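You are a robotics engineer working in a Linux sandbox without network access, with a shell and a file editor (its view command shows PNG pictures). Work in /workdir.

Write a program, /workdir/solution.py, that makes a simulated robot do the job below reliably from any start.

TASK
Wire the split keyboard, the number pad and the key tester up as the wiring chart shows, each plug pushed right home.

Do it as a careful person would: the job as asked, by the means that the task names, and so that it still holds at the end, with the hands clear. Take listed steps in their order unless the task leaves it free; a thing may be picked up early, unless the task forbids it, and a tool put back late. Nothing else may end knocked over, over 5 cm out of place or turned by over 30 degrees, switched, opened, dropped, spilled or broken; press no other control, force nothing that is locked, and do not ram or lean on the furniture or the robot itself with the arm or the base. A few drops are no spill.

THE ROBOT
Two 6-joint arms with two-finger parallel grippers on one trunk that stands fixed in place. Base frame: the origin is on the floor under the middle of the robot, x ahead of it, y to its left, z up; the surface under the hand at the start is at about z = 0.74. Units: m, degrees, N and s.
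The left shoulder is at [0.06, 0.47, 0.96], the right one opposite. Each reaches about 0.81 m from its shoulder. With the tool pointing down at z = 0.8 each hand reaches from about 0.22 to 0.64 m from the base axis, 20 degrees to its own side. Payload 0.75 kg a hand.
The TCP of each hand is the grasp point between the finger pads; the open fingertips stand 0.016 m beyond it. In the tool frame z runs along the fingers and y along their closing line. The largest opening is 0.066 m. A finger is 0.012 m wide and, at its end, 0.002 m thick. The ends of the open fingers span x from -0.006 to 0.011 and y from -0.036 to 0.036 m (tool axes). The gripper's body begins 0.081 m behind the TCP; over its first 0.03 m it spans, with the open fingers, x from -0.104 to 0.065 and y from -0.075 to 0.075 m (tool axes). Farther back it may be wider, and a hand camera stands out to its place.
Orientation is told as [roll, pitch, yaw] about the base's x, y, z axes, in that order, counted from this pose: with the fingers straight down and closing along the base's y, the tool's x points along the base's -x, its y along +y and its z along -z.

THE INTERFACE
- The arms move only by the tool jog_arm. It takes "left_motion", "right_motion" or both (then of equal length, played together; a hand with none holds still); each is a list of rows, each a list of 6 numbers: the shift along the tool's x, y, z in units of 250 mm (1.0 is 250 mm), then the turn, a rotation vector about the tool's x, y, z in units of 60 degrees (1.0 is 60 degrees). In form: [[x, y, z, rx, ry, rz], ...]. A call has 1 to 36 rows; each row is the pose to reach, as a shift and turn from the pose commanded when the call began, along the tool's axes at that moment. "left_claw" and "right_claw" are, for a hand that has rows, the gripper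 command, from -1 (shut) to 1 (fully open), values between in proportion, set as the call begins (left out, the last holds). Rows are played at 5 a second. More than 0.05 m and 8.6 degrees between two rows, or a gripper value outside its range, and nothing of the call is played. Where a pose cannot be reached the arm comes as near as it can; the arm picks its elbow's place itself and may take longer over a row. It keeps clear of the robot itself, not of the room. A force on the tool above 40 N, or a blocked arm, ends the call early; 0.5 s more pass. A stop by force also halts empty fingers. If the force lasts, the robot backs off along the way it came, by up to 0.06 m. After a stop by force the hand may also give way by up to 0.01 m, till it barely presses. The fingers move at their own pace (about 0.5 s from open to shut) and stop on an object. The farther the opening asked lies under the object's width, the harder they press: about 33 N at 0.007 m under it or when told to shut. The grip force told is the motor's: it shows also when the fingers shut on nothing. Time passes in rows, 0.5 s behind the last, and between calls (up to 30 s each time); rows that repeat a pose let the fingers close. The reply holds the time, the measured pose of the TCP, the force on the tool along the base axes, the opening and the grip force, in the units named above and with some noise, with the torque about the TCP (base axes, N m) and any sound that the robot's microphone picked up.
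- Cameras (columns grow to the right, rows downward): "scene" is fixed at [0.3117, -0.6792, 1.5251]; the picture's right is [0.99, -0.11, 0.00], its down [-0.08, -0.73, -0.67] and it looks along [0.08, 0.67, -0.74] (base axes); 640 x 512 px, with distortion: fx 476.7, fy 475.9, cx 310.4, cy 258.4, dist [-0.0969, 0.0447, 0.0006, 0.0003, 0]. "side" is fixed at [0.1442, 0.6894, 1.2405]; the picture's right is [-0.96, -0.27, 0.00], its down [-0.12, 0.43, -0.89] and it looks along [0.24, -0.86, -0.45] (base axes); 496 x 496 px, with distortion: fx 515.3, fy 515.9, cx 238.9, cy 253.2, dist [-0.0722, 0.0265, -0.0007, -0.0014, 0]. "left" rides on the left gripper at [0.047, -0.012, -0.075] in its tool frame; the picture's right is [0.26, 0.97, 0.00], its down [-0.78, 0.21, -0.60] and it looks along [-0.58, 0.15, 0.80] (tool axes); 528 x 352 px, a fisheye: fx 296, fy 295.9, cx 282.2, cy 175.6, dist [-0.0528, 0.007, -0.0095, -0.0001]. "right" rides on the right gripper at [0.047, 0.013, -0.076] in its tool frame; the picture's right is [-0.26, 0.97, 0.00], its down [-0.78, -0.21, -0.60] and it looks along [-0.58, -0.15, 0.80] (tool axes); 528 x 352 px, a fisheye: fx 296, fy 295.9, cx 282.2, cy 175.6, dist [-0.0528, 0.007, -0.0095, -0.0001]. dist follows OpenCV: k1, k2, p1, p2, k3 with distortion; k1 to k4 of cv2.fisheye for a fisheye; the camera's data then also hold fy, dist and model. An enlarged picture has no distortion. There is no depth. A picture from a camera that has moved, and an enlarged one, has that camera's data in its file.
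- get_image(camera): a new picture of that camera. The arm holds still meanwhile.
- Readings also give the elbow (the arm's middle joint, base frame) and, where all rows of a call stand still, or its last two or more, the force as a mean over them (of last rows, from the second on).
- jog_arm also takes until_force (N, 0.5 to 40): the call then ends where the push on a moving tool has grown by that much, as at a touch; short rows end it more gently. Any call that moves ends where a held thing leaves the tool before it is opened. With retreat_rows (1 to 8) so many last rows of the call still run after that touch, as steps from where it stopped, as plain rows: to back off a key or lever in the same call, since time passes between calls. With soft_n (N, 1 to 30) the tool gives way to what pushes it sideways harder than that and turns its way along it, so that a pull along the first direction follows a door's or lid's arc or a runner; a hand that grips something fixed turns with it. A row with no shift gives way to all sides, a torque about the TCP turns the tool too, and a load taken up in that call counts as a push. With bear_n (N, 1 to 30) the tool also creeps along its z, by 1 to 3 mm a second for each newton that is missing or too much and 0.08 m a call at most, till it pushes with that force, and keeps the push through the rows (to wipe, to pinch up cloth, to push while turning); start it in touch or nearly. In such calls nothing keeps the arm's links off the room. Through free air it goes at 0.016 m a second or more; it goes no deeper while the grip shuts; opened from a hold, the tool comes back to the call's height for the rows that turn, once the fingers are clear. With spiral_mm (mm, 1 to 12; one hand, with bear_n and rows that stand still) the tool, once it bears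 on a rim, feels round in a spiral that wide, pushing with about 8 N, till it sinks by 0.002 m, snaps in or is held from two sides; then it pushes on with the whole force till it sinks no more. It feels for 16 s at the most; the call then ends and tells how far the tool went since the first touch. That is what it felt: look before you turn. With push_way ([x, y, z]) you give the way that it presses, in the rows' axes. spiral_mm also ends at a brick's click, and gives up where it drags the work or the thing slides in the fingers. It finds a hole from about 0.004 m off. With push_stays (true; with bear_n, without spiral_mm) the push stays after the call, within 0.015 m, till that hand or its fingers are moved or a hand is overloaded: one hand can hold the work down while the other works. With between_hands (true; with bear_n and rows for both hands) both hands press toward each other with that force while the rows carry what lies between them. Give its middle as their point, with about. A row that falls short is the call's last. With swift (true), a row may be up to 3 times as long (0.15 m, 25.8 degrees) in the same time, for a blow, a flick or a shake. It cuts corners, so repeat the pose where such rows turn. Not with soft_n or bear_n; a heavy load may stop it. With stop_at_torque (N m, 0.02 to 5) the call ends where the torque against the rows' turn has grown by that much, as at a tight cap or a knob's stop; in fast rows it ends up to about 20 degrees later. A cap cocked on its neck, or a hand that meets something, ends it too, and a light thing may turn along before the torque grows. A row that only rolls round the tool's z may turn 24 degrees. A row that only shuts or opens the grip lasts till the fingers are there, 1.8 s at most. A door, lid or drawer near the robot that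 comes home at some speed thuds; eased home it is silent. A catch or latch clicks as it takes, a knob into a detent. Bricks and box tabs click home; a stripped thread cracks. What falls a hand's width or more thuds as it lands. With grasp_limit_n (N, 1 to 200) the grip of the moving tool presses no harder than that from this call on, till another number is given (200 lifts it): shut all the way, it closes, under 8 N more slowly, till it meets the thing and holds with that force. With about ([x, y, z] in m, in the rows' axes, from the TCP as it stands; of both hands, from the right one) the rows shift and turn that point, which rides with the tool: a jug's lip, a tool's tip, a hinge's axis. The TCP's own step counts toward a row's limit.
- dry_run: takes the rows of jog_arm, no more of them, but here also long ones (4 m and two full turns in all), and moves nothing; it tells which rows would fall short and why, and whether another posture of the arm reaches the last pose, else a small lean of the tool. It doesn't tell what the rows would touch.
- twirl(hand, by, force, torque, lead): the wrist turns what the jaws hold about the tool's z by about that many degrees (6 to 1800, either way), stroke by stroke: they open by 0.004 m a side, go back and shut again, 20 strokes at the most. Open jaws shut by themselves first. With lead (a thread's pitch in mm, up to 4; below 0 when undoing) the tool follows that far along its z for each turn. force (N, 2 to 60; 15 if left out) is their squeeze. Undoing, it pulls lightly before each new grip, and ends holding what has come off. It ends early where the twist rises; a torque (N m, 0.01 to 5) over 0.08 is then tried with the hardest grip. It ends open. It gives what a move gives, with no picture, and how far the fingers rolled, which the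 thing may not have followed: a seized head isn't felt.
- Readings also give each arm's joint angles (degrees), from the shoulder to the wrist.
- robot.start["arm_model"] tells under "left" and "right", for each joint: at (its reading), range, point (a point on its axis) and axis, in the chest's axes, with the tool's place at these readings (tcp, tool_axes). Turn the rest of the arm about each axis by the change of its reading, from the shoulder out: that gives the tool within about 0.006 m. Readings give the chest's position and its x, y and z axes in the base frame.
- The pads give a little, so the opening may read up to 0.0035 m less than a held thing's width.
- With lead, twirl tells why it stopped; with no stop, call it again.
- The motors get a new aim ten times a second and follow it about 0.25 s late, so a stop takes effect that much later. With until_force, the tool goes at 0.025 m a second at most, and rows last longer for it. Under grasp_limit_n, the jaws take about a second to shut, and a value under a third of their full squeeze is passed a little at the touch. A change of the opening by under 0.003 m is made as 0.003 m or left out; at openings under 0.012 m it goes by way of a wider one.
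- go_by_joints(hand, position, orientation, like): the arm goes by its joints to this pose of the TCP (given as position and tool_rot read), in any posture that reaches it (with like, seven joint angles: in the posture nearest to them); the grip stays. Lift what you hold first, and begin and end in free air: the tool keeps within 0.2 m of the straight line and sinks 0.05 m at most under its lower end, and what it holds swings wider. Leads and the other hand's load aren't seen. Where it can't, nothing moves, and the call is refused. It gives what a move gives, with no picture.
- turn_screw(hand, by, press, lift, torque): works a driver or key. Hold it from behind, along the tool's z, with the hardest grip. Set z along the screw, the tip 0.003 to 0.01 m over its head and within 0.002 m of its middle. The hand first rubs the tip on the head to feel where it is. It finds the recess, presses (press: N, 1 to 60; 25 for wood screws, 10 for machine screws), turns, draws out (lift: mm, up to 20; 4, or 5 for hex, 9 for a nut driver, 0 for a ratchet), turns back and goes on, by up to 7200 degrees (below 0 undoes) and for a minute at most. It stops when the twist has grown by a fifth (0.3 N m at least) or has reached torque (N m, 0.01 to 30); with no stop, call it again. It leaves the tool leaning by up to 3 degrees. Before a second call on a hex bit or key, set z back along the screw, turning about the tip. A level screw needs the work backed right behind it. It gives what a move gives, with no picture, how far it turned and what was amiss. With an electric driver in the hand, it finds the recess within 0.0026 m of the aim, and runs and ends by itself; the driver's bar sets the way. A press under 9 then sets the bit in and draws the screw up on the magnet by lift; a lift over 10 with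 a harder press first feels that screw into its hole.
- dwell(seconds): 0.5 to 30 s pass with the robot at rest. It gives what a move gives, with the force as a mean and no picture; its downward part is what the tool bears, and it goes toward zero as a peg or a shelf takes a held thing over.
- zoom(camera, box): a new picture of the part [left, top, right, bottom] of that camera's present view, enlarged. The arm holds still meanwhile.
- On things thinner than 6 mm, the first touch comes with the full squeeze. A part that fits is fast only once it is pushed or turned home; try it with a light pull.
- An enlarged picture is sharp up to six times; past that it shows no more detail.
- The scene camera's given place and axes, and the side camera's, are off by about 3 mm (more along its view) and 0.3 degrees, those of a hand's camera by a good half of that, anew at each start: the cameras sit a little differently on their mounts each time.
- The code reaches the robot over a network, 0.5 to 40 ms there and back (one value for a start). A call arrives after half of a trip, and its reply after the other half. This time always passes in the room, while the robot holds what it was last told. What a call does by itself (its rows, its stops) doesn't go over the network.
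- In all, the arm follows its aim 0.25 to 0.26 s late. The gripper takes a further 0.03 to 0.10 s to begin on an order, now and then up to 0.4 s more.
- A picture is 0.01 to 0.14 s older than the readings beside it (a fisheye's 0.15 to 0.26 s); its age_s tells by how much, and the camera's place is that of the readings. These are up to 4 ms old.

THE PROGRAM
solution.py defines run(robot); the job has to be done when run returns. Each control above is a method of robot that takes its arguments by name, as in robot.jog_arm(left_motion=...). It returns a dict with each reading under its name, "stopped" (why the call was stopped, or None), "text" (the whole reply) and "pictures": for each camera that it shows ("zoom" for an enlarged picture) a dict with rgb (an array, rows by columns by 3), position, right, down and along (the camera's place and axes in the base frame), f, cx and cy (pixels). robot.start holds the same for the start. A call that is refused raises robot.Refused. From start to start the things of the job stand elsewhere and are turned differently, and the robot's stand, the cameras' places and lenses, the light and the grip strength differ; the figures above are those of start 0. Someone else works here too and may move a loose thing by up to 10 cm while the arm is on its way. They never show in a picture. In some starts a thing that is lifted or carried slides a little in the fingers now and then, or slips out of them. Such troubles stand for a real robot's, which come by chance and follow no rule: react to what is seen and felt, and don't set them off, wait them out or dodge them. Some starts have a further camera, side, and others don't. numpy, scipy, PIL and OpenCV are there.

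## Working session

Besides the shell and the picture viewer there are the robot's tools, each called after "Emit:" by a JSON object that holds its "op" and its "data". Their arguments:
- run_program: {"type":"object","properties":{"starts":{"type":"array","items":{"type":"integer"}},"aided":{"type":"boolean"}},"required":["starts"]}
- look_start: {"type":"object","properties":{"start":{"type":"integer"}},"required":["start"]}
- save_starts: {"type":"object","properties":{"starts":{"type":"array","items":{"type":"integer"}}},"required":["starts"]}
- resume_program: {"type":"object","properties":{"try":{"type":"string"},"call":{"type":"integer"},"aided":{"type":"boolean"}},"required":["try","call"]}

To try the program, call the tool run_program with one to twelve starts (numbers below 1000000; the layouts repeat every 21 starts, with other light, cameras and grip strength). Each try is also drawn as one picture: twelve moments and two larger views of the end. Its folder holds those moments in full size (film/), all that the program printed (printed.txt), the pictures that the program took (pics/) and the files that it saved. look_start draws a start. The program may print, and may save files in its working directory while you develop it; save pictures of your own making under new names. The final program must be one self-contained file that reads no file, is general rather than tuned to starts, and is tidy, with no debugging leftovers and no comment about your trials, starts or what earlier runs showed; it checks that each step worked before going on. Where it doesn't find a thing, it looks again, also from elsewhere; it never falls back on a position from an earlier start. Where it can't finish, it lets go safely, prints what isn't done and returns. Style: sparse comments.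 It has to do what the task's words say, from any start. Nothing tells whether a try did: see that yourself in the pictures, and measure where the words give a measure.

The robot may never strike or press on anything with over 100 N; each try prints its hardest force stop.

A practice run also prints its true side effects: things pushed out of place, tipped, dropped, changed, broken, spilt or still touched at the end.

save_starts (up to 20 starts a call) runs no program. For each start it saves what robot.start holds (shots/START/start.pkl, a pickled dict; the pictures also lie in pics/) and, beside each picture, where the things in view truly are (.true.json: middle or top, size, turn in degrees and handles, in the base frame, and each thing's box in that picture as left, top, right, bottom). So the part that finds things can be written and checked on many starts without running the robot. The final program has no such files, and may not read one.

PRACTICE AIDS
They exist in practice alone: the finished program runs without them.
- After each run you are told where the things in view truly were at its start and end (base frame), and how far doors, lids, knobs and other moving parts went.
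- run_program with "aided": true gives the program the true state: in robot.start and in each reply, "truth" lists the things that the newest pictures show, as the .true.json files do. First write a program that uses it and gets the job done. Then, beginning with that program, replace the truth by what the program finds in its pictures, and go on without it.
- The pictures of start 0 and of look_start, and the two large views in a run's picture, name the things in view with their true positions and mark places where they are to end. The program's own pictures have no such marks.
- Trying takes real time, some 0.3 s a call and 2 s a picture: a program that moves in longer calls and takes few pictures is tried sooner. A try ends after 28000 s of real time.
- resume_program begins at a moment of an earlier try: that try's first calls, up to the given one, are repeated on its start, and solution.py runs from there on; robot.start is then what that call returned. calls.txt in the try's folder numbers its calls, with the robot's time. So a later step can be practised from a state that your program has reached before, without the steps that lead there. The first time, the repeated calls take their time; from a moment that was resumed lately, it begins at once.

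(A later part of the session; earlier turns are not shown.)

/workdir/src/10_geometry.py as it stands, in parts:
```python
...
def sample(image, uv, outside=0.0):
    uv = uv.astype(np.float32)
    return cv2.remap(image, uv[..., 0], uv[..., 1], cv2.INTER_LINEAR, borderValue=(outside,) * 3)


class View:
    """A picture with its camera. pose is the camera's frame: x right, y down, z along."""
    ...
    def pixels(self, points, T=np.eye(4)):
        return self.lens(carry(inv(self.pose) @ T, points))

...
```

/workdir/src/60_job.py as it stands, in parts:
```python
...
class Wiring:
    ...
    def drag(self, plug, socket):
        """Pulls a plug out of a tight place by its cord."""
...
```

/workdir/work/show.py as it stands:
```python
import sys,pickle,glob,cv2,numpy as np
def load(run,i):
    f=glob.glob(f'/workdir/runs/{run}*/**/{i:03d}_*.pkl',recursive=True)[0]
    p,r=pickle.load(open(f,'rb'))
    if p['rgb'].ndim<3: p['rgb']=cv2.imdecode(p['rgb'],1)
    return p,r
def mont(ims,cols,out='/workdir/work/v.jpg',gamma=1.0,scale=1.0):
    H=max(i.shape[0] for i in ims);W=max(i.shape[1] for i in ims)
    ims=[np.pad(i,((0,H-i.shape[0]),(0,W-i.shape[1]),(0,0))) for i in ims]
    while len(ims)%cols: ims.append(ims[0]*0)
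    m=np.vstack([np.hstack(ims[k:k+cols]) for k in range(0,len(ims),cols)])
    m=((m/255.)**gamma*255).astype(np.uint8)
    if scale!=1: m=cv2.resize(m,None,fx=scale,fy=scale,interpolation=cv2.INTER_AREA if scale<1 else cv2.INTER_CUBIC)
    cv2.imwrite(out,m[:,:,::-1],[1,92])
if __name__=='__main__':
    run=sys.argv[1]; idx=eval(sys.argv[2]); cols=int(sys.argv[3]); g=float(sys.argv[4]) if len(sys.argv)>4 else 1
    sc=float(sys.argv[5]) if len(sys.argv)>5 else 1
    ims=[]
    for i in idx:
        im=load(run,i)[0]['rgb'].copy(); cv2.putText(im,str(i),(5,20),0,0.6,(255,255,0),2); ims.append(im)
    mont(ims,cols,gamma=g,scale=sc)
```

View /workdir/runs/031_start217/film.png

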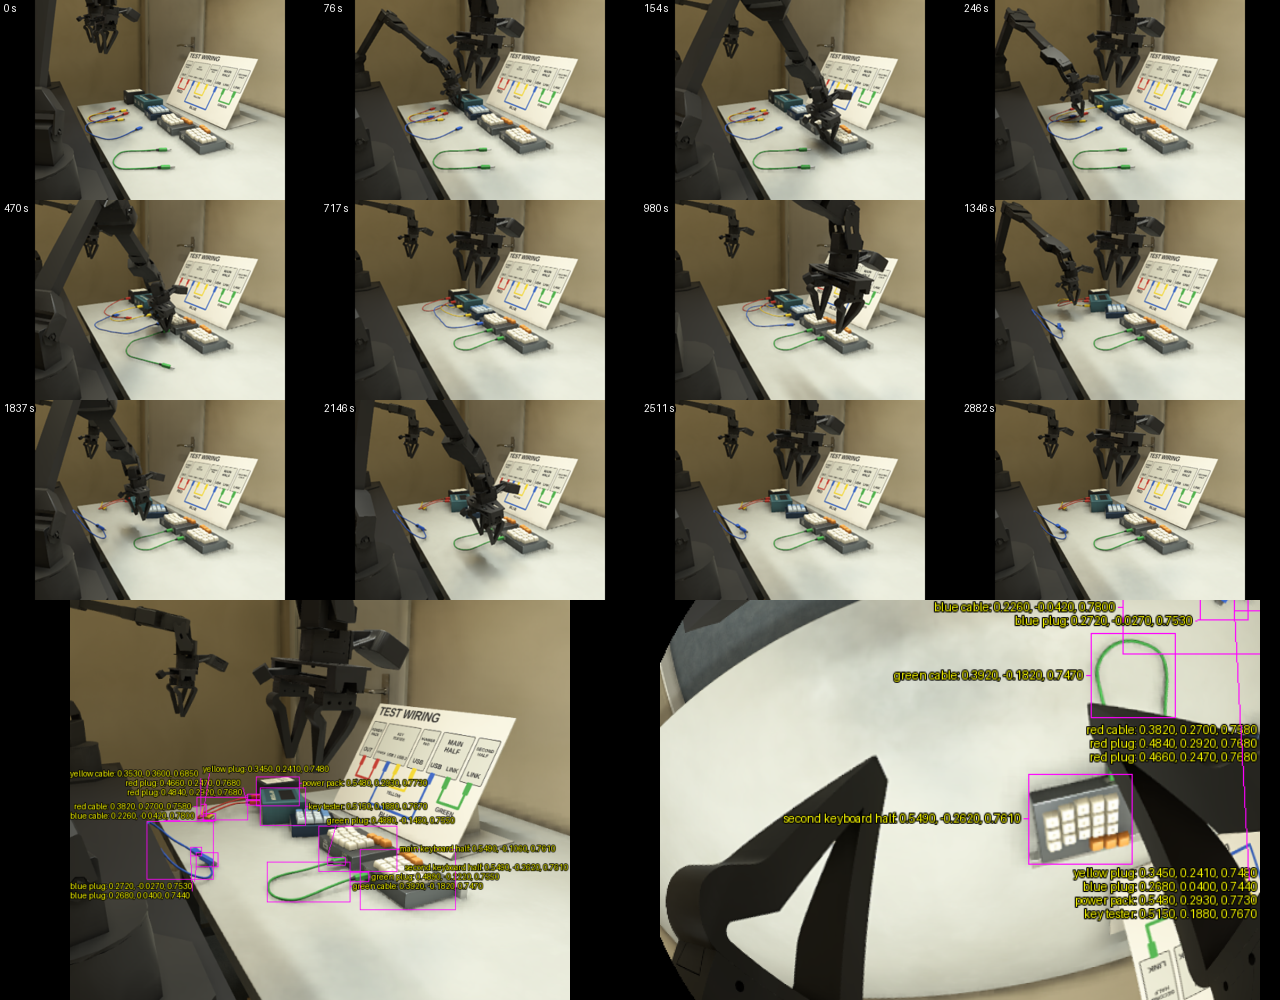

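```bash
cd /workdir; sed -n '/def advance/,$p' solution.py; ls runs/031_start217/pics | wc -l; head -20 runs/031_start217/calls.txt; cat runs/031_start217/printed.txt; ls work; cat work/build.sh; cat work/final.py
```

```text
    def advance(self):
        """Does the next step; True once every plug has been seen home."""
        if not self.sockets[0].colour:
            self.study_chart()
        if not self.surveyed:
            self.survey()
        for device in DEVICES:
            empty = [socket for socket in self.having(EMPTY) if socket.device == device]
            if empty and device not in self.squared:
                self.square(min(empty, key=lambda socket: abs(socket.offset)))
        started = [socket for socket in self.having(STARTED) if socket.pushes < 5]
        if self.rig.pops > self.pops or not (started or self.having(EMPTY)):
            for socket in self.having(STARTED, HOME):
                if self.examine(socket) is None:
                    socket.state = STARTED
            self.pops = self.rig.pops
            return not self.having(EMPTY) and all(socket.pushes >= 5 for socket in self.having(STARTED))
        if started:
            self.push_again(started[0])
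        else:
            self.plug_next()
        return False

    def attempt(self, step, *arguments):
        """What a step gives, or None where it went wrong."""
        try:
            return step(*arguments)
        except (Setback, self.rig.robot.Refused, ValueError, cv2.error) as trouble:
            self.trouble = trouble
            return None

    def free_hand(self):
        if self.held:
            self.attempt(self.put_down)
        if self.held:
            self.attempt(self.let_go, self.held[0])

    def run(self):
        for self.rounds in range(48):
            done = self.attempt(self.advance)
            self.free_hand()
            if done:
                break
        for arm in self.arms:
            self.attempt(self.park, arm)


def run(robot):
    wiring = Wiring(robot)
    wiring.run()
    undone = wiring.having(EMPTY, STARTED)
    for socket in undone:
        print(f'Not done: no plug is home in {socket.name}.')
    if undone and wiring.trouble:
        print(f'Last trouble: {wiring.trouble}.')
1802
1 1.1 s go_by_joints
2 4.1 s jog_arm
3 4.9 s go_by_joints
4 8.1 s jog_arm
5 8.1 s zoom
6 10.3 s jog_arm
7 10.3 s zoom
8 12.6 s jog_arm
9 12.6 s zoom
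10 15.1 s jog_arm
11 15.1 s zoom
12 17.7 s jog_arm
13 17.7 s zoom
14 20.2 s jog_arm
15 20.2 s zoom
16 24.3 s jog_arm
17 26.6 s jog_arm
18 26.6 s zoom
19 28.7 s jog_arm
20 28.7 s zoom
Not done: no plug is home in key tester USB 1.
Not done: no plug is home in key tester USB 2.
Not done: no plug is home in number pad USB.
Not done: no plug is home in main half USB.
Last trouble: key tester USB 1 is not as it was.
base.py
build.sh
cache_018_start1.pk
cache_018_start4.pk
cache_019_start10.pk
cache_019_start11.pk
cache_019_start12.pk
cache_019_start13.pk
cache_019_start14.pk
cache_019_start16.pk
cache_020_start10.pk
cache_020_start14.pk
cache_020_start17.pk
cache_020_start18.pk
cache_020_start19.pk
cache_020_start2.pk
cache_021_start21.pk
cache_021_start22.pk
cache_021_start23.pk
cache_021_start24.pk
cache_021_start25.pk
cache_021_start26.pk
cache_021_start27.pk
cache_021_start28.pk
cache_021_start29.pk
cache_021_start30.pk
cal1.py
cal2.py
cal3.py
cal4.py
cal5.py
cal6.py
cal7.py
cal8.py
crop.py
d1.py
d2.py
d3.py
d4.py
d5.py
d6.py
d7.py
d8.py
dev.py
e.py
e1.py
e2.py
e3.py
e4.py
e5.py
ed.py
exp.py
final.py
fing.pk
floors_018_start1.pk
floors_018_start4.pk
floors_019_start10.pk
floors_019_start11.pk
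floors_019_start12.pk
floors_019_start13.pk
floors_019_start14.pk
floors_019_start16.pk
floors_020_start10.pk
floors_020_start14.pk
floors_020_start17.pk
floors_020_start18.pk
floors_020_start19.pk
floors_020_start2.pk
floors_021_start21.pk
floors_021_start22.pk
floors_021_start23.pk
floors_021_start24.pk
floors_021_start25.pk
floors_021_start26.pk
floors_021_start27.pk
floors_021_start28.pk
floors_021_start29.pk
floors_021_start30.pk
hands.jpg
k1.py
kin.py
lib.py
m.py
s1.py
s2.py
s3.py
s4.py
s5.py
s6.py
scenes0.jpg
scenes1.jpg
scenes2.jpg
scenes3.jpg
show.py
solution_030.py
src_013
src_017
src_019
src_021
src_023
src_025
src_029
sum.py
sum.sh
t.py
t1.py
t2.py
t3.py
t4.py
t5.py
t6.py
t7.py
t_ask.py
t_ask2.py
t_ask3.py
t_caught.py
t_cord.py
t_cross.py
t_depth.py
t_enter.py
t_enter2.py
t_enter3.py
t_enter4.py
t_far.py
t_fing.py
t_gap.py
t_hook.py
t_lay.py
t_len.py
t_moved.py
t_plan.py
t_roll.py
t_short.py
t_st.py
t_tr.py
t_twist.py
truth.py
v.jpg
v1.jpg
v2.jpg
x.py
# usage: build.sh [file with extra dev lines, e.g. RESUME='/workdir/runs/X/state_0123.st' or def HOOK(w)]
cd /workdir; cat src/[1-9]*.py work/dev.py $1 > solution.py; python3 -m pyflakes solution.py 2>/dev/null; python3 -c "import ast;ast.parse(open('solution.py').read())"
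import glob,re,ast
head='''"""Wires up the split keyboard, the number pad and the key tester as the chart behind them shows.

The devices are slid back against their rail, which holds them. Each plug is then measured with a hand camera, picked up,
steered into its socket by looking past it between the fingers, pushed till it snaps and looked at once more.
"""
'''
s=head+''.join(open(f).read() for f in sorted(glob.glob('/workdir/src/[1-9]*.py')))
s=''.join(l for l in s.splitlines(True) if not l.lstrip().startswith('log('))
ast.parse(s); assert not re.search(r'(?<![.\w])log\(',s)
open('/workdir/solution.py','w').write(s)
names=Counter=None
import collections
words=collections.Counter(re.findall(r'[A-Za-z_]\w*',s))
t=ast.parse(s)
for n in ast.walk(t):
    if isinstance(n,(ast.FunctionDef,ast.ClassDef)) and words[n.name]<2: print('unused def',n.name)
    if isinstance(n,ast.Attribute) and isinstance(n.ctx,ast.Store) and not any(isinstance(m,ast.Attribute) and m.attr==n.attr and isinstance(m.ctx,ast.Load) for m in ast.walk(t)): print('unused attr',n.attr)
    if isinstance(n,ast.FunctionDef):
        st={m.id for m in ast.walk(n) if isinstance(m,ast.Name) and isinstance(m.ctx,ast.Store)}|{a.arg for a in n.args.args}
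        ld={m.id for m in ast.walk(n) if isinstance(m,ast.Name) and isinstance(m.ctx,ast.Load)}
        if st-ld-{'_','self'}: print('unused in',n.name,st-ld-{'_','self'})
for n in t.body:
    if isinstance(n,ast.Assign):
        for m in ast.walk(n.targets[0]):
            if isinstance(m,ast.Name) and words[m.id]<2: print('unused const',m.id)
    if isinstance(n,(ast.Import,ast.ImportFrom)):
        for a in n.names:
            if words[a.asname or a.name]<2: print('unused import',a.name)
print(len(s.splitlines()),'lines; long:',[(i+1,len(l)) for i,l in enumerate(s.splitlines()) if len(l)>125])
```

```bash
cd /workdir && cat work/dev.py; cat > work/sheet.py <<'E'
import sys,glob,json,re
from PIL import Image, ImageDraw
import numpy as np
run=sys.argv[1]; a,b=int(sys.argv[2]),int(sys.argv[3]); mode=sys.argv[4] if len(sys.argv)>4 else 'all'
cols=int(sys.argv[5]) if len(sys.argv)>5 else 6
W=int(sys.argv[6]) if len(sys.argv)>6 else 300
fs=sorted(glob.glob(f'/workdir/runs/{run}/pics/*_zoom.png'),key=lambda f:int(f.split('/')[-1].split('_')[0]))
out=[]
for f in fs:
    n=int(f.split('/')[-1].split('_')[0])
    if not a<=n<=b: continue
    j=json.load(open(f[:-3]+'json'))
    p=j['position']
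    if mode=='high' and p[2]<0.98: continue
    if mode=='low' and p[2]>=0.98: continue
    out.append((n,f,p))
step=int(sys.argv[7]) if len(sys.argv)>7 else 1
out=out[::step]
print(len(out),'pics')
rows=(len(out)+cols-1)//cols
im=Image.new('RGB',(cols*W,rows*W))
for i,(n,f,p) in enumerate(out):
    x=Image.open(f).convert('RGB').resize((W,W)).rotate(180)
    x=x.point(lambda v:int(255*(v/255)**0.75))
    ImageDraw.Draw(x).text((4,4),f'{n} {p[0]:.2f},{p[1]:.2f},{p[2]:.2f}',fill=(255,0,255))
    im.paste(x,((i%cols)*W,(i//cols)*W))
im.save('/workdir/work/v.jpg',quality=85)
E
ls runs/031_start217/pics | sort -n | tail -3; cat runs/031_start217/pics/006_zoom.json 2>/dev/null | head -30; awk '$2>700 && $2<705 || $2>975 && $2<983 || $2>1343&&$2<1348' runs/031_start217/calls.txt; python3 work/sheet.py 031_start217 0 1200 high 7 260
```

```text
import pickle, time
_log = open('log.txt', 'w')
np.set_printoptions(precision=1, suppress=True, linewidth=200)
def log(*a):
    print(' '.join(' '.join(str(x).split()) if not isinstance(x, str) else x for x in a).replace('[ ', '['), file=_log, flush=True)
_n = [0]
def keep(picture, view, rig, arm):
    d = {k: v for k, v in rig.reply.items() if k not in ('pictures', 'arm_model')}
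    d.update(pose=view.pose, tool=view.tool, balance=view.balance, side=arm.side, offset=arm.finger_offset)
    p = dict(picture); p['rgb'] = cv2.imencode('.jpg', np.asarray(picture['rgb']), [1, 97, cv2.IMWRITE_JPEG_SAMPLING_FACTOR, cv2.IMWRITE_JPEG_SAMPLING_FACTOR_444])[1]
    pickle.dump((p, d), open('%03d_%s.pkl' % (_n[0], arm.side), 'wb'))
    _n[0] += 1
    return '%d call %d t %.0f' % (_n[0] - 1, _calls[0], rig.reply['time'])
_call = Rig.call
_calls = [0]
_last = {}
def _logged(self, name, **kw):
    _calls[0] += 1
    r = _call(self, name, **kw)
    extra = [l for l in r['text'].split('\n') if not l.startswith(('left', 'right', 'chest', 'time', 'every row', 'truth')) and not (l.startswith('stops so far') and not r.get('stopped'))]
    if extra and name not in ('zoom', 'get_image'): log('   [%d %s t=%.1f]' % (_calls[0], name, self.reply['time']), *[e[:200] for e in extra])
    return r
Rig.call = _logged
_advance = Wiring.advance
def _dumping(self):
    robot, self.rig.robot, look, self.look = self.rig.robot, None, self.look, None
    plain = lambda o, skip=(): {k: v for k, v in vars(o).items() if k not in skip}
    if RESUME and not _last.get('resumed'):
        _last['resumed'] = 1
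        d = pickle.load(open(RESUME, 'rb'))
        vars(self).update(d['w']); vars(self.rig).update(d['rig'])
        for o, v in zip(self.sockets + self.arms, d['s'] + d['a']): vars(o).update(v)
    else:
        pickle.dump(dict(w=plain(self, ('rig', 'arms', 'look', 'sockets', 'loose', 'held', 'trouble')), s=[plain(s) for s in self.sockets],
                         a=[plain(a, ('rig', 'wide')) for a in self.arms], rig=dict(snaps=self.rig.snaps, pops=self.rig.pops)), open('state_%04d.st' % _calls[0], 'wb'))
    self.rig.robot, self.look = robot, look
    log('ROUND', self.rounds, 'call', _calls[0])
    HOOK(self)
    return _advance(self)
Wiring.advance = _dumping
_rig_init = Rig.__init__
def _resuming(self, robot):
    if RESUME:
        class R: pass
        first = pickle.load(open(RESUME.rsplit('/', 1)[0] + '/first.st', 'rb'))
        r = R(); r.start = first
        _rig_init(self, r)
        self.robot, self.reply = robot, {**first, **robot.start}
        _calls[0] = int(RESUME[-7:-3])
    else:
        first = dict(robot.start)
        _rig_init(self, robot)
    pickle.dump({k: v for k, v in first.items() if k != 'truth'}, open('first.st', 'wb'))
Rig.__init__ = _resuming
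RESUME = None
def HOOK(w): pass
2366_zoom.png
2368_zoom.json
2368_zoom.png
{"position": [0.3046, 0.3839, 0.8989], "right": [-0.256, 0.9659, -0.0389], "down": [0.6787, 0.2082, 0.7043], "along": [0.6883, 0.1538, -0.7089], "f": 523.1, "cx": 346.7, "cy": 158.9, "age_s": 0.211}567 701.0 s jog_arm
568 702.4 s jog_arm
569 703.5 s jog_arm
570 704.4 s jog_arm
767 977.5 s jog_arm
768 977.5 s zoom
769 979.9 s jog_arm
770 979.9 s zoom
1040 1343.9 s jog_arm
1041 1343.9 s zoom
1042 1346.3 s jog_arm
1043 1346.3 s zoom
166 pics
```

```bash
cd /workdir && python3 - <<'E'
import glob,json
fs=sorted(glob.glob('runs/031_start217/pics/*_zoom.json'),key=lambda f:int(f.split('/')[-1].split('_')[0]))
s=''
for f in fs:
    n=int(f.split('/')[-1].split('_')[0])
    j=json.load(open(f)); p=j['position']
    if n<1150 and p[2]>1.0 and 0.1<p[1]<0.26: s+=f'{n}({p[1]:.2f},{p[2]:.2f}) '
print(s)
E
cat >> work/sheet.py <<'E'
E
sed -i "s/    if mode=='low' and p\[2\]>=0.98: continue/    if mode=='low' and p[2]>=0.98: continue\n    if mode=='mid' and not (p[2]>1.04 and 0.12<p[1]<0.24): continue/" work/sheet.py; python3 work/sheet.py 031_start217 0 1250 mid 5 380
```

```text
162(0.15,1.08) 216(0.17,1.08) 273(0.18,1.08) 325(0.15,1.08) 381(0.17,1.08) 399(0.18,1.08) 449(0.15,1.08) 496(0.17,1.08) 542(0.19,1.07) 568(0.15,1.04) 583(0.15,1.08) 596(0.24,1.01) 609(0.21,1.04) 623(0.17,1.08) 637(0.26,1.01) 651(0.21,1.04) 666(0.19,1.08) 764(0.19,1.08) 809(0.14,1.08) 818(0.23,1.01) 876(0.16,1.08) 885(0.25,1.01) 897(0.21,1.04) 911(0.19,1.08) 939(0.21,1.04) 953(0.15,1.08) 967(0.24,1.01) 979(0.16,1.04) 993(0.17,1.08) 1007(0.26,1.01) 1019(0.22,1.04) 1033(0.19,1.08) 1061(0.21,1.04) 1076(0.15,1.06) 
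20 pics
```

View /workdir/work/v.jpg

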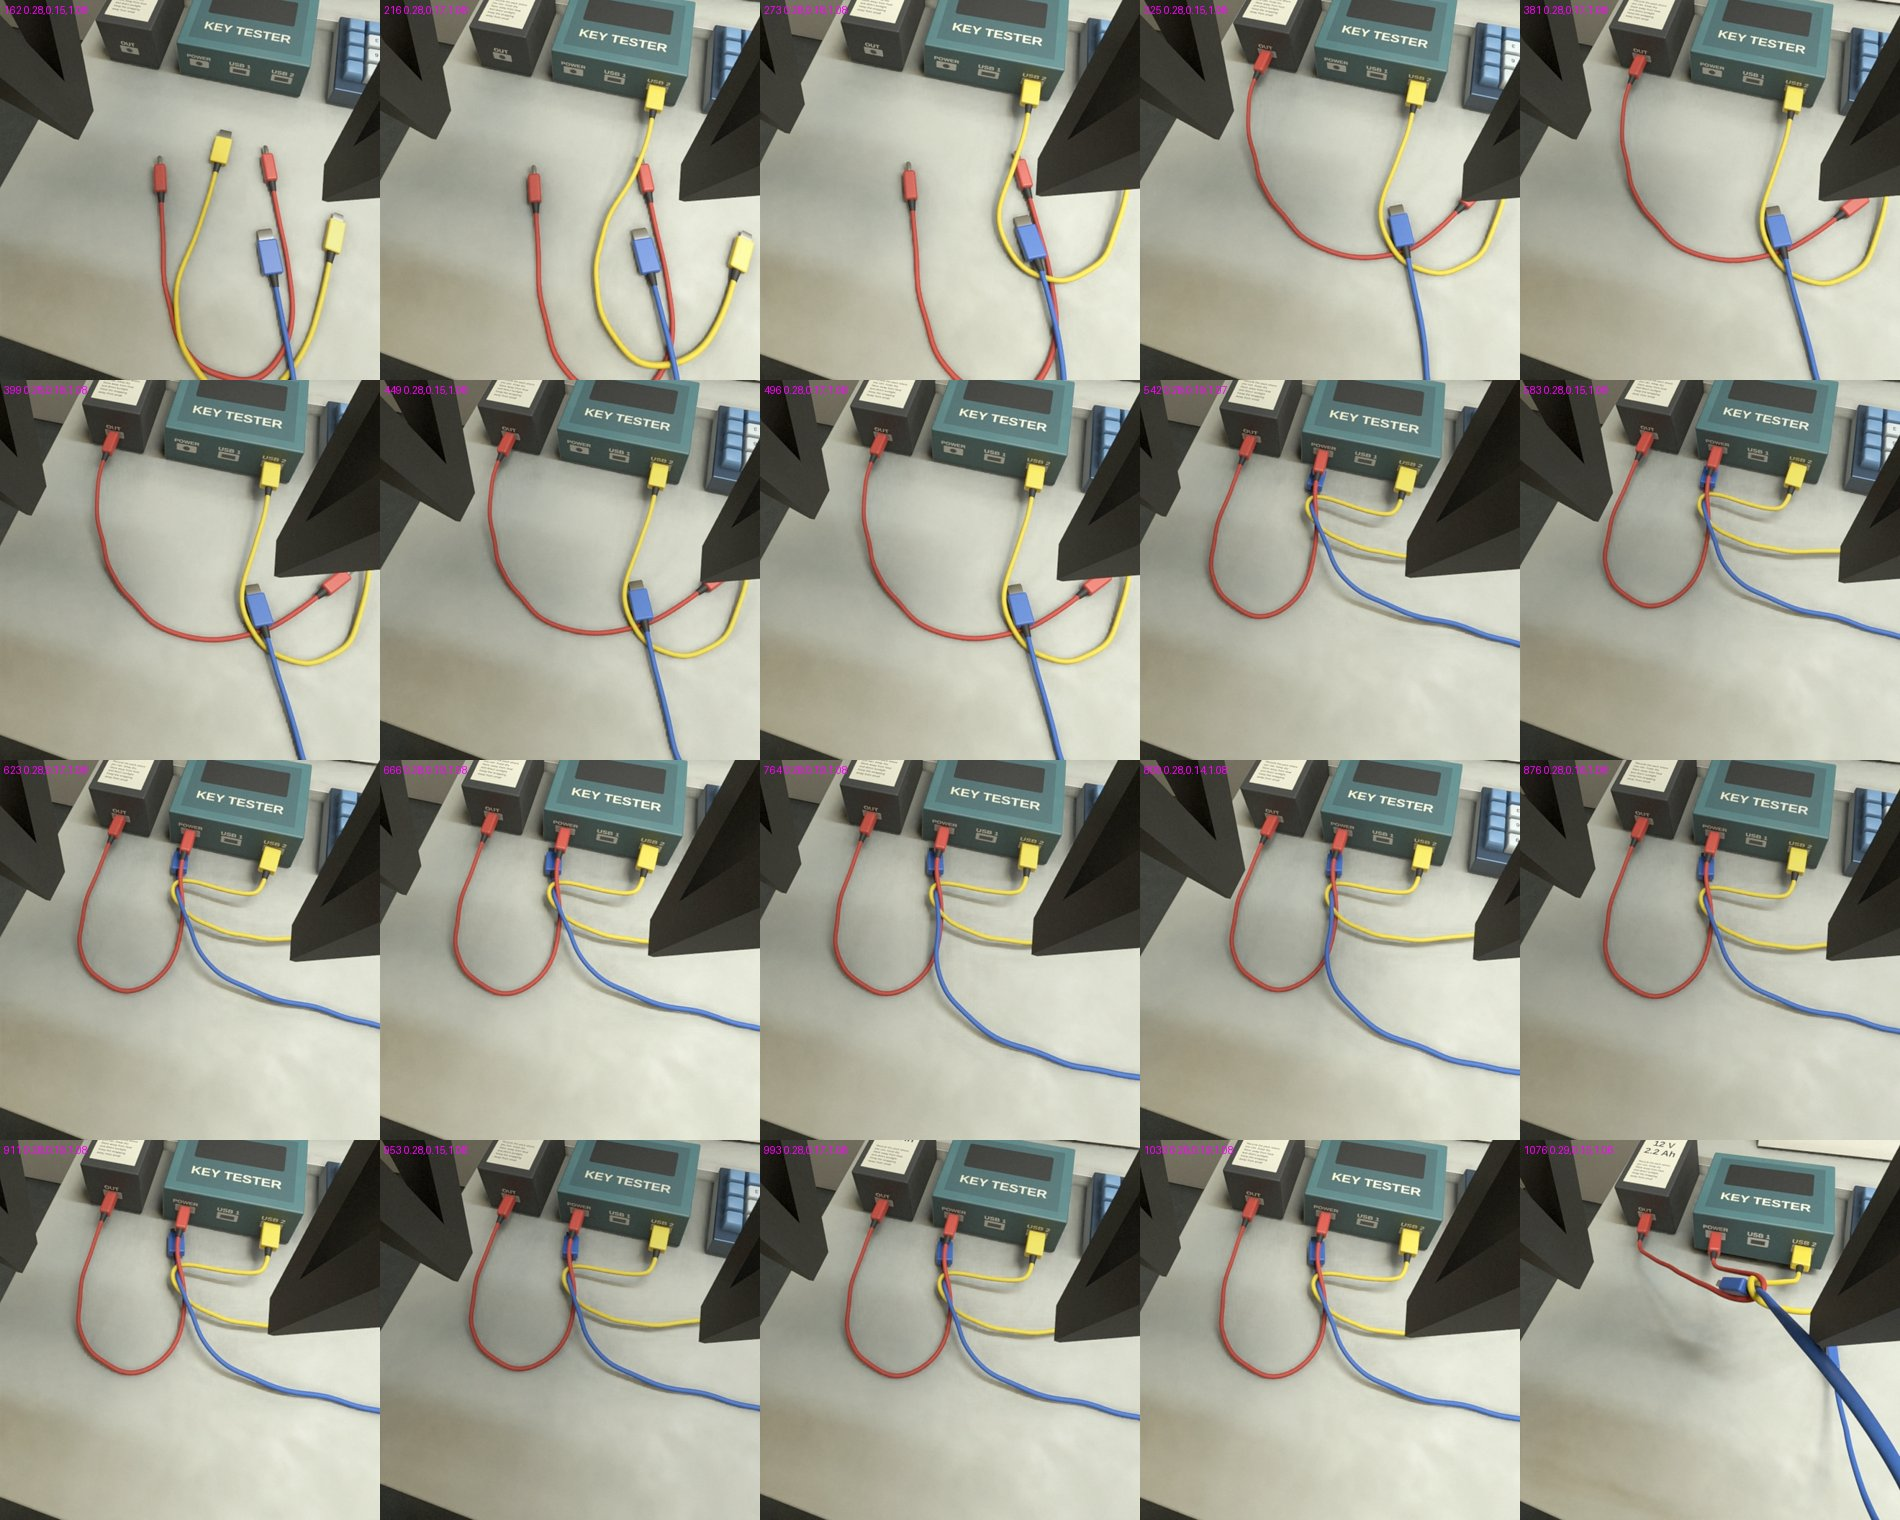

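```bash
cd /workdir && python3 work/sheet.py 031_start217 540 1080 low 8 235; cat > work/match.py <<'E'
import sys,glob
run=sys.argv[1]
calls=[l.split() for l in open(f'/workdir/runs/{run}/calls.txt')]
z=[c for c in calls if c[3]=='zoom']
fs=sorted(int(f.split('/')[-1].split('_')[0]) for f in glob.glob(f'/workdir/runs/{run}/pics/*_zoom.json'))
print(len(z),len(fs))
for n in map(int,sys.argv[2:]):
    k=fs.index(n); print(n,'call',z[k][0],'t',z[k][1])
E
python3 work/match.py 031_start217 162 325 496 542 583 1033 1061 1076
```

```text
47 pics
897 897
162 call 137 t 167.1
325 call 287 t 343.9
496 call 450 t 544.2
542 call 494 t 595.6
583 call 533 t 651.7
1033 call 971 t 1250.3
1061 call 998 t 1288.8
1076 call 1013 t 1312.0
```

View /workdir/work/v.jpg

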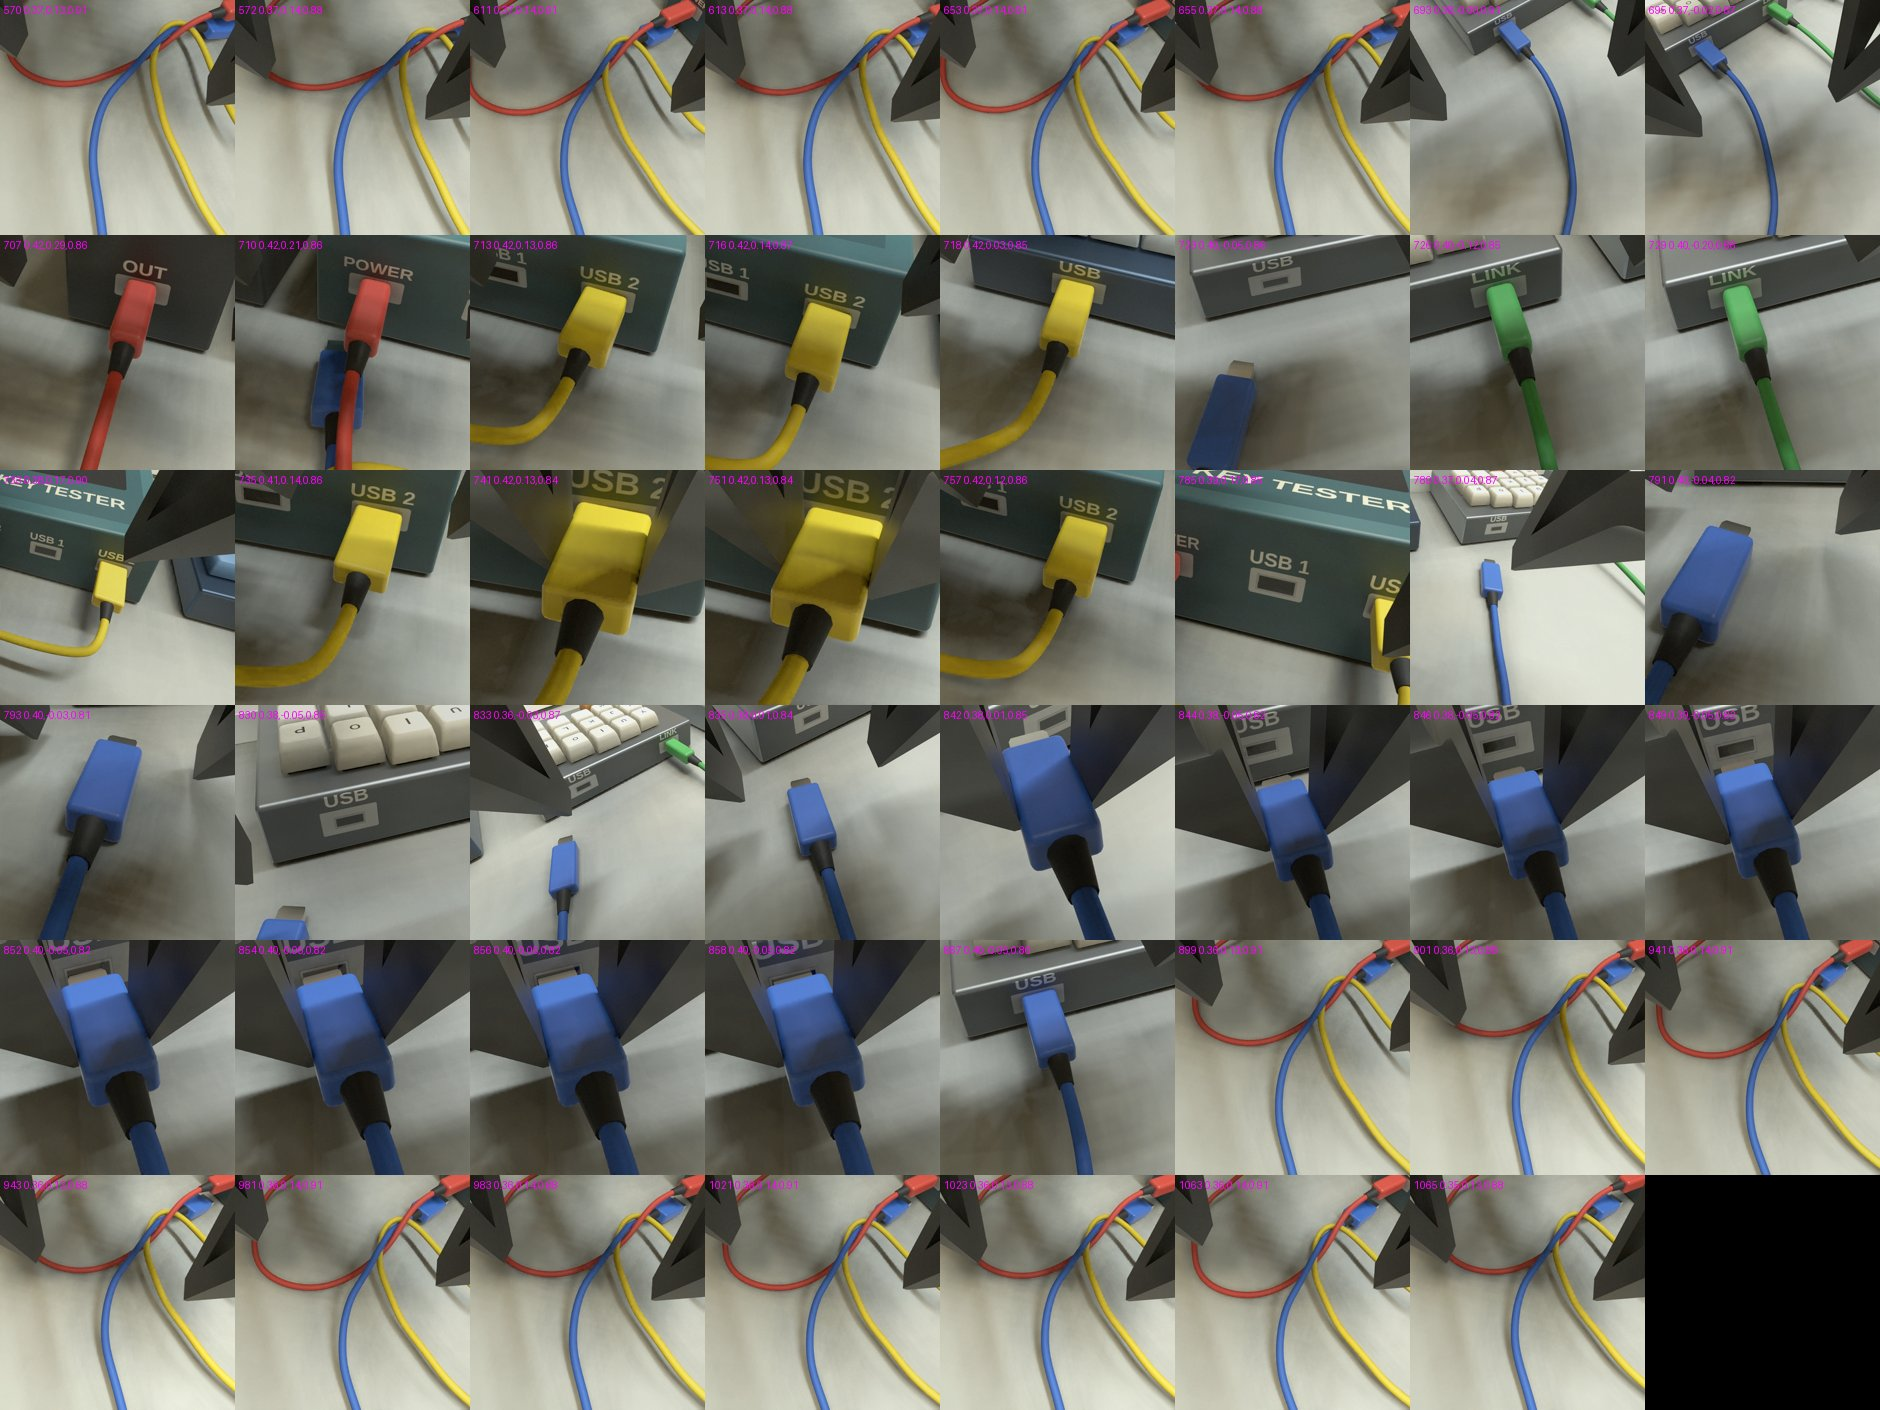

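```bash
cd /workdir && cp -r src work/src_030
cat work/lib.py work/t2.py work/t_lay.py work/ed.py; cat work/sum.py; ls runs | awk -F_ '{print $1}' | uniq -c | tail -12; ls runs/026_start112 | head -20; grep -n "log(" src/60_job.py | cut -c1-220
```

```text
import glob,sys
sys.path.insert(0,'/workdir/work')
from show import load,mont
for _f in sorted(glob.glob('/workdir/src/[1-9]*.py')): exec(compile(open(_f).read(),_f,'exec'))
np.set_printoptions(precision=4,suppress=True,linewidth=200)
def dots(im,uv,c=(0,255,0),r=1):
    for u in uv.reshape(-1,2):
        if np.abs(u).max()<5000: cv2.circle(im,(int(round(u[0]*16)),int(round(u[1]*16))),int(r*16*0.7),c,-1,cv2.LINE_AA,4)
def drawplug(im,v,T,kind):
    dots(im,silhouette(v,T,body_points(kind))[1]); dots(im,silhouette(v,T,pin_points(kind))[1],(255,0,255)); dots(im,silhouette(v,T,sleeve_points(kind))[1],(0,255,255))
def log(*a): pass
def view_of(run,i):
    pic,r=load(run,i); v=View(pic,r['balance']); v.pose=r['pose']; v.tool=r['tool']; v.r=r; v.pic=pic
    hide_fingers(v,r[r['side']+'_width'],r['offset'],1.2*MM); return v
def outline(im,v):
    cs,_=cv2.findContours(v.hidden,cv2.RETR_LIST,cv2.CHAIN_APPROX_NONE); cv2.drawContours(im,cs,-1,(255,128,0),1)
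from lib import *
import pickle
def world(run,call):
    d=f'/workdir/runs/{run}'
    class R: pass
    r=R(); r.start=pickle.load(open(d+'/first.st','rb'))
    w=Wiring(r); S=pickle.load(open(d+'/state_%04d.st'%call,'rb')); vars(w).update(S['w'])
    for o,v in zip(w.sockets+w.arms,S['s']+S['a']): vars(o).update(v)
    return w
if __name__=='__main__':
    w=world('025_start108',355); s=w.sockets[4]; s.pose[:3,3]=[0.549,-0.021,0.754]; s.tries=0
    print([(round(c,1),a.side,p) for c,a,p in w.ways(s)])
    for a in w.arms:
        for p in (-16,-20,-24,-28,-32,-40):
            print(a.side,p,np.degrees(a.solve(a.as_read(s.pose@grasp_of('usb_c',p)),a.q0)).round(),end=' | ')
        print()
    a=w.arms[1]; print(np.degrees(a.limits).round().T)
    for yaw in (-50,-25,0,25,50):
        print('yaw',yaw,np.degrees(a.solve(a.as_read(frame(euler(yaw=yaw),[0.45,-0.02,0.744])@grasp_of('usb_c',-28)),a.q0)).round())
        for x in (0.42,0.47):
            print(x,' '.join('%s%d:%.0f'%(ar.side[0],p,min(c,9)) for y in np.arange(0.1,-0.15,-0.03) for c,ar,p in [w.best_way(frame(euler(yaw=yaw),[x,y,0.744]),s,w.ways(s))]))
from lib import *
import pickle,json
ims=[]
for s in range(21):
    d=pickle.load(open(f'/workdir/shots/{s}/start.pkl','rb'))
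    v=View(d['pictures']['scene'])
    x,y=np.meshgrid(np.arange(0.66,0.12,-0.0016),np.arange(0.48,-0.40,-0.0016),indexing='ij')
    im=sample(v.rgb,v.pixels(np.stack([x,y,np.full_like(x,0.745)],-1))).astype(np.uint8).copy()
    cv2.putText(im,str(s),(5,25),0,0.9,(255,0,255),2)
    ims.append(im)
mont(ims,4,scale=0.9)
def sub(path, old, new):
    s=open('/workdir/'+path).read()
    assert s.count(old)==1, (s.count(old),old)
    open('/workdir/'+path,'w').write(s.replace(old,new))
def between(path, a, b, new):
    s=open('/workdir/'+path).read()
    i=s.index(a); j=s.index(b,i+1) if b else len(s)
    open('/workdir/'+path,'w').write(s[:i]+new+s[j:])
J='src/60_job.py'
import sys,re,glob
for run in sys.argv[1:]:
  for d in sorted(glob.glob(f'/workdir/runs/{run}*')):
    print('==',d.split('/')[-1]); line='';pic=0;last=None;ent=0;rep=0
    out=[]
    for l in open(d+'/log.txt'):
        w=l.split()
        if not w: continue
        n=[float(x) for x in re.findall(r'-?\d+\.?\d*',l[l.find('['):])] if '[' in l else []
        if w[0]=='pic': pic=int(w[1])
        elif w[0]=='JOB':
            out.append(line)
            name=l[4:l.find('[')].strip() if '[' in l else l[4:].strip()
            line='%d %s'%(pic,name)+(' (%d,%d|%d) %s'%(n[0],n[1],n[5],' '.join(w[-5:-1])) if n else '')
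        elif w[0]=='SHIFT': line+=' SHIFT(%s %s %s %s)'%(w[1][0],w[2],w[3],w[4][0])
        elif w[0]=='DRAG': line+=' DRAG(%s)'%w[1][0]
        elif w[0]=='lay': line+=' lay(%d,%d|%d)'%(n[0],n[1],n[3])
        elif w[0]=='missed': line+=' MISS'
        elif w[0]=='enter': ent+=1
        elif w[0]=='strands': line+=(' land%+d/%s'%(float(w[2]),w[3]) if abs(float(w[2]))>1 or int(w[3])>50 else '')+(' roll%d/%d'%(n[0],n[1]) if abs(n[0])>9 or abs(n[1])>9 else ''); ent=0
        elif w[0]=='down' and (abs(n[1])>3 or abs(n[2])>4.2): line+=' down%s'%n[:3]
        elif w[0]=='grip': line+=' g'+w[1]
        elif w[0]=='pressed': line+=' e%d P%s%s'%(ent,w[1],'' if n[3] else '(miss %s)'%n[:3])
        elif w[0]=='check':
            f=[float(x) for x in l[:l.find('[')].split()[-3:]]
            line+=' c%.1f'%-n[3] if f[1]>=0.6 and f[2]>=0.6 else ' c?'
        elif w[0]=='SETBACK': line+=' !!'+' '.join(w[1:])
        elif 'heard' in l and 'heard: snap\n' not in l: line+=' <%s@%d>'%(l[l.find('heard')+7:].strip()[:30],pic)
        elif 'stopped in' in l: line+=' <STOP@%d %s>'%(pic,l[l.find('hand)')+6:][:22] if 'force on' not in l else re.search(r'limit at (\d+)',l).group(1)+'N')
    out.append(line)
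    for l in out[:40]:
        if l: print(l[:330])
    if len(out)>40: print('...',len(out),out[-1][:200])
      6 020
     10 021
      1 022
      4 023
      8 024
      8 025
     12 026
      5 027
      4 028
      3 029
     12 030
      9 031
000_left.pkl
001_left.pkl
002_left.pkl
003_left.pkl
004_left.pkl
005_left.pkl
006_right.pkl
007_right.pkl
008_right.pkl
009_right.pkl
010_right.pkl
011_right.pkl
012_left.pkl
013_left.pkl
014_left.pkl
015_left.pkl
016_left.pkl
017_left.pkl
018_right.pkl
019_right.pkl
142:            log('  chart', row)
156:        log('  sockets', *['%s %s %.1f' % (k, S[:3, 3] * 1e3, heading(S)) for k, S in found], angles(arm.tilt), '%.1f' % heading(arm.spin))
172:        log('  yaw', np.degrees(errors))
245:            log('  square', force, carry(arm.pose(), corner) * 1e3, np.array(arm.value('contact_force')))
296:        log('  check', socket.name, '%.2f %.2f %.2f' % (share, plate, match), front * 1e3, on_axis * 1e3, '%.2f' % (askew * 1e3))
403:            log('  high', plug.finder.side, (plug.middle() - expected) * 1e3, plug.finder.high_error * 1e3)
417:        log('  down', miss * 1e3, np.array(arm.value('contact_force')))
421:                log('  lower', (carry(arm.pose(), PAD) - carry(goal, PAD)) * 1e3, np.array(arm.value('contact_force')))
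424:        log('  grip', '%.1f' % (arm.value('width') * 1e3), arm.value('grip_force'))
436:        log('  strands', len(strands), offset * 1e3, caught, angles(plug.pose))
456:        log('  across', across)
518:                    log('  pull', T[:3, 3] * 1e3, heading(T), way * 1e3)
524:        log('DRAG', plug.colour)
559:        log('  hand', (inv(view.tool) @ P)[:3, 3] * 1e3, angles(FINGERS_DOWN @ (inv(view.tool) @ P)[:3, :3]), '%.2f' % share)
573:            log('  sock', (inv(socket.pose) @ S)[:3, 3] * 1e3, '%.2f %.2f' % (score, share), np.array(likeness(view, S, socket.kind)) * 100, 'TIP', carry(inv(S) @ P, [socket.pin, 0, 0]) * 1e3, angles(inv(S) @ P))
586:        log('  lay', spot[:3, 3] * 1e3, heading(spot))
632:            log('  glide', depth, tip * 1e3)
652:                log('  nearer', reached * 1e3)
655:            log('  enter %.0f' % push, aside, np.r_[depth, miss], np.array(arm.value('contact_force')))
677:            log('    push', push, self.tip(arm, plug, socket) * 1e3, angles(inv(socket.pose) @ arm.pose() @ plug.in_hand), np.array(arm.value('contact_force')))
681:        log('  pressed', '%d' % push, self.tip(arm, plug, socket) * 1e3, int(snapped))
703:            log('  missed')
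709:        log('JOB again', socket.name, socket.shortfall * 1e3)
795:        log('SHIFT', plug.colour, k, pitch, flipped)
848:        log('  order', sorted(layers), *['%s %.1f' % (socket.name, cost) for socket, cost in costs.items()])
857:        log('JOB', socket.name, plug.pose[:3, 3] * 1e3, angles(plug.pose), '%.2f' % plug.quality, arm.side, pitch, '%.1f' % cost, len(blockers))
901:            log('SETBACK' if isinstance(trouble, Setback) else 'ERROR ' + __import__('traceback').format_exc(), trouble)
```

```bash
cd /workdir/work && cat > t_lay2.py <<'E'
from lib import *
import pickle,json
ims=[]
for s in range(21):
    d=pickle.load(open(f'/workdir/shots/{s}/start.pkl','rb'))
    v=View(d['pictures']['scene'])
    x,y=np.meshgrid(np.arange(0.60,0.19,-0.0016),np.arange(0.46,-0.40,-0.0016),indexing='ij')
    im=sample(v.rgb,v.pixels(np.stack([x,y,np.full_like(x,0.745)],-1))).astype(np.uint8).copy()
    cv2.putText(im,str(s),(5,25),0,0.9,(255,0,255),2)
    ims.append(im)
mont(ims,3,scale=1.0)
E
python3 t_lay2.py; for d in ../runs/025_* ../runs/026_*; do n=${d##*start}; echo "L$((n%21)) $n $(grep -m1 order $d/log.txt | sed 's/\].*//; s/[(),\x27]//g; s/order//')"; done | sort -V
```

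```text
L0 105    [yellow red
L1 106    [red yellow
L2 107    [blue green yellow red
L3 108    [yellow red
L4 109    [blue yellow red yellow
L5 110    [green blue
L6 111    [
L7 112    [blue red blue yellow
L8 113    [
L9 114    [
L10 115    [red yellow
L11 116    [yellow blue
L12 117    [red yellow
L13 118    [blue green yellow red
L14 119    [blue yellow
L15 120    [blue green
L17 101    [red yellow
L18 102    [red yellow
L19 103    [yellow red
L20 104    [green blue red yellow
```

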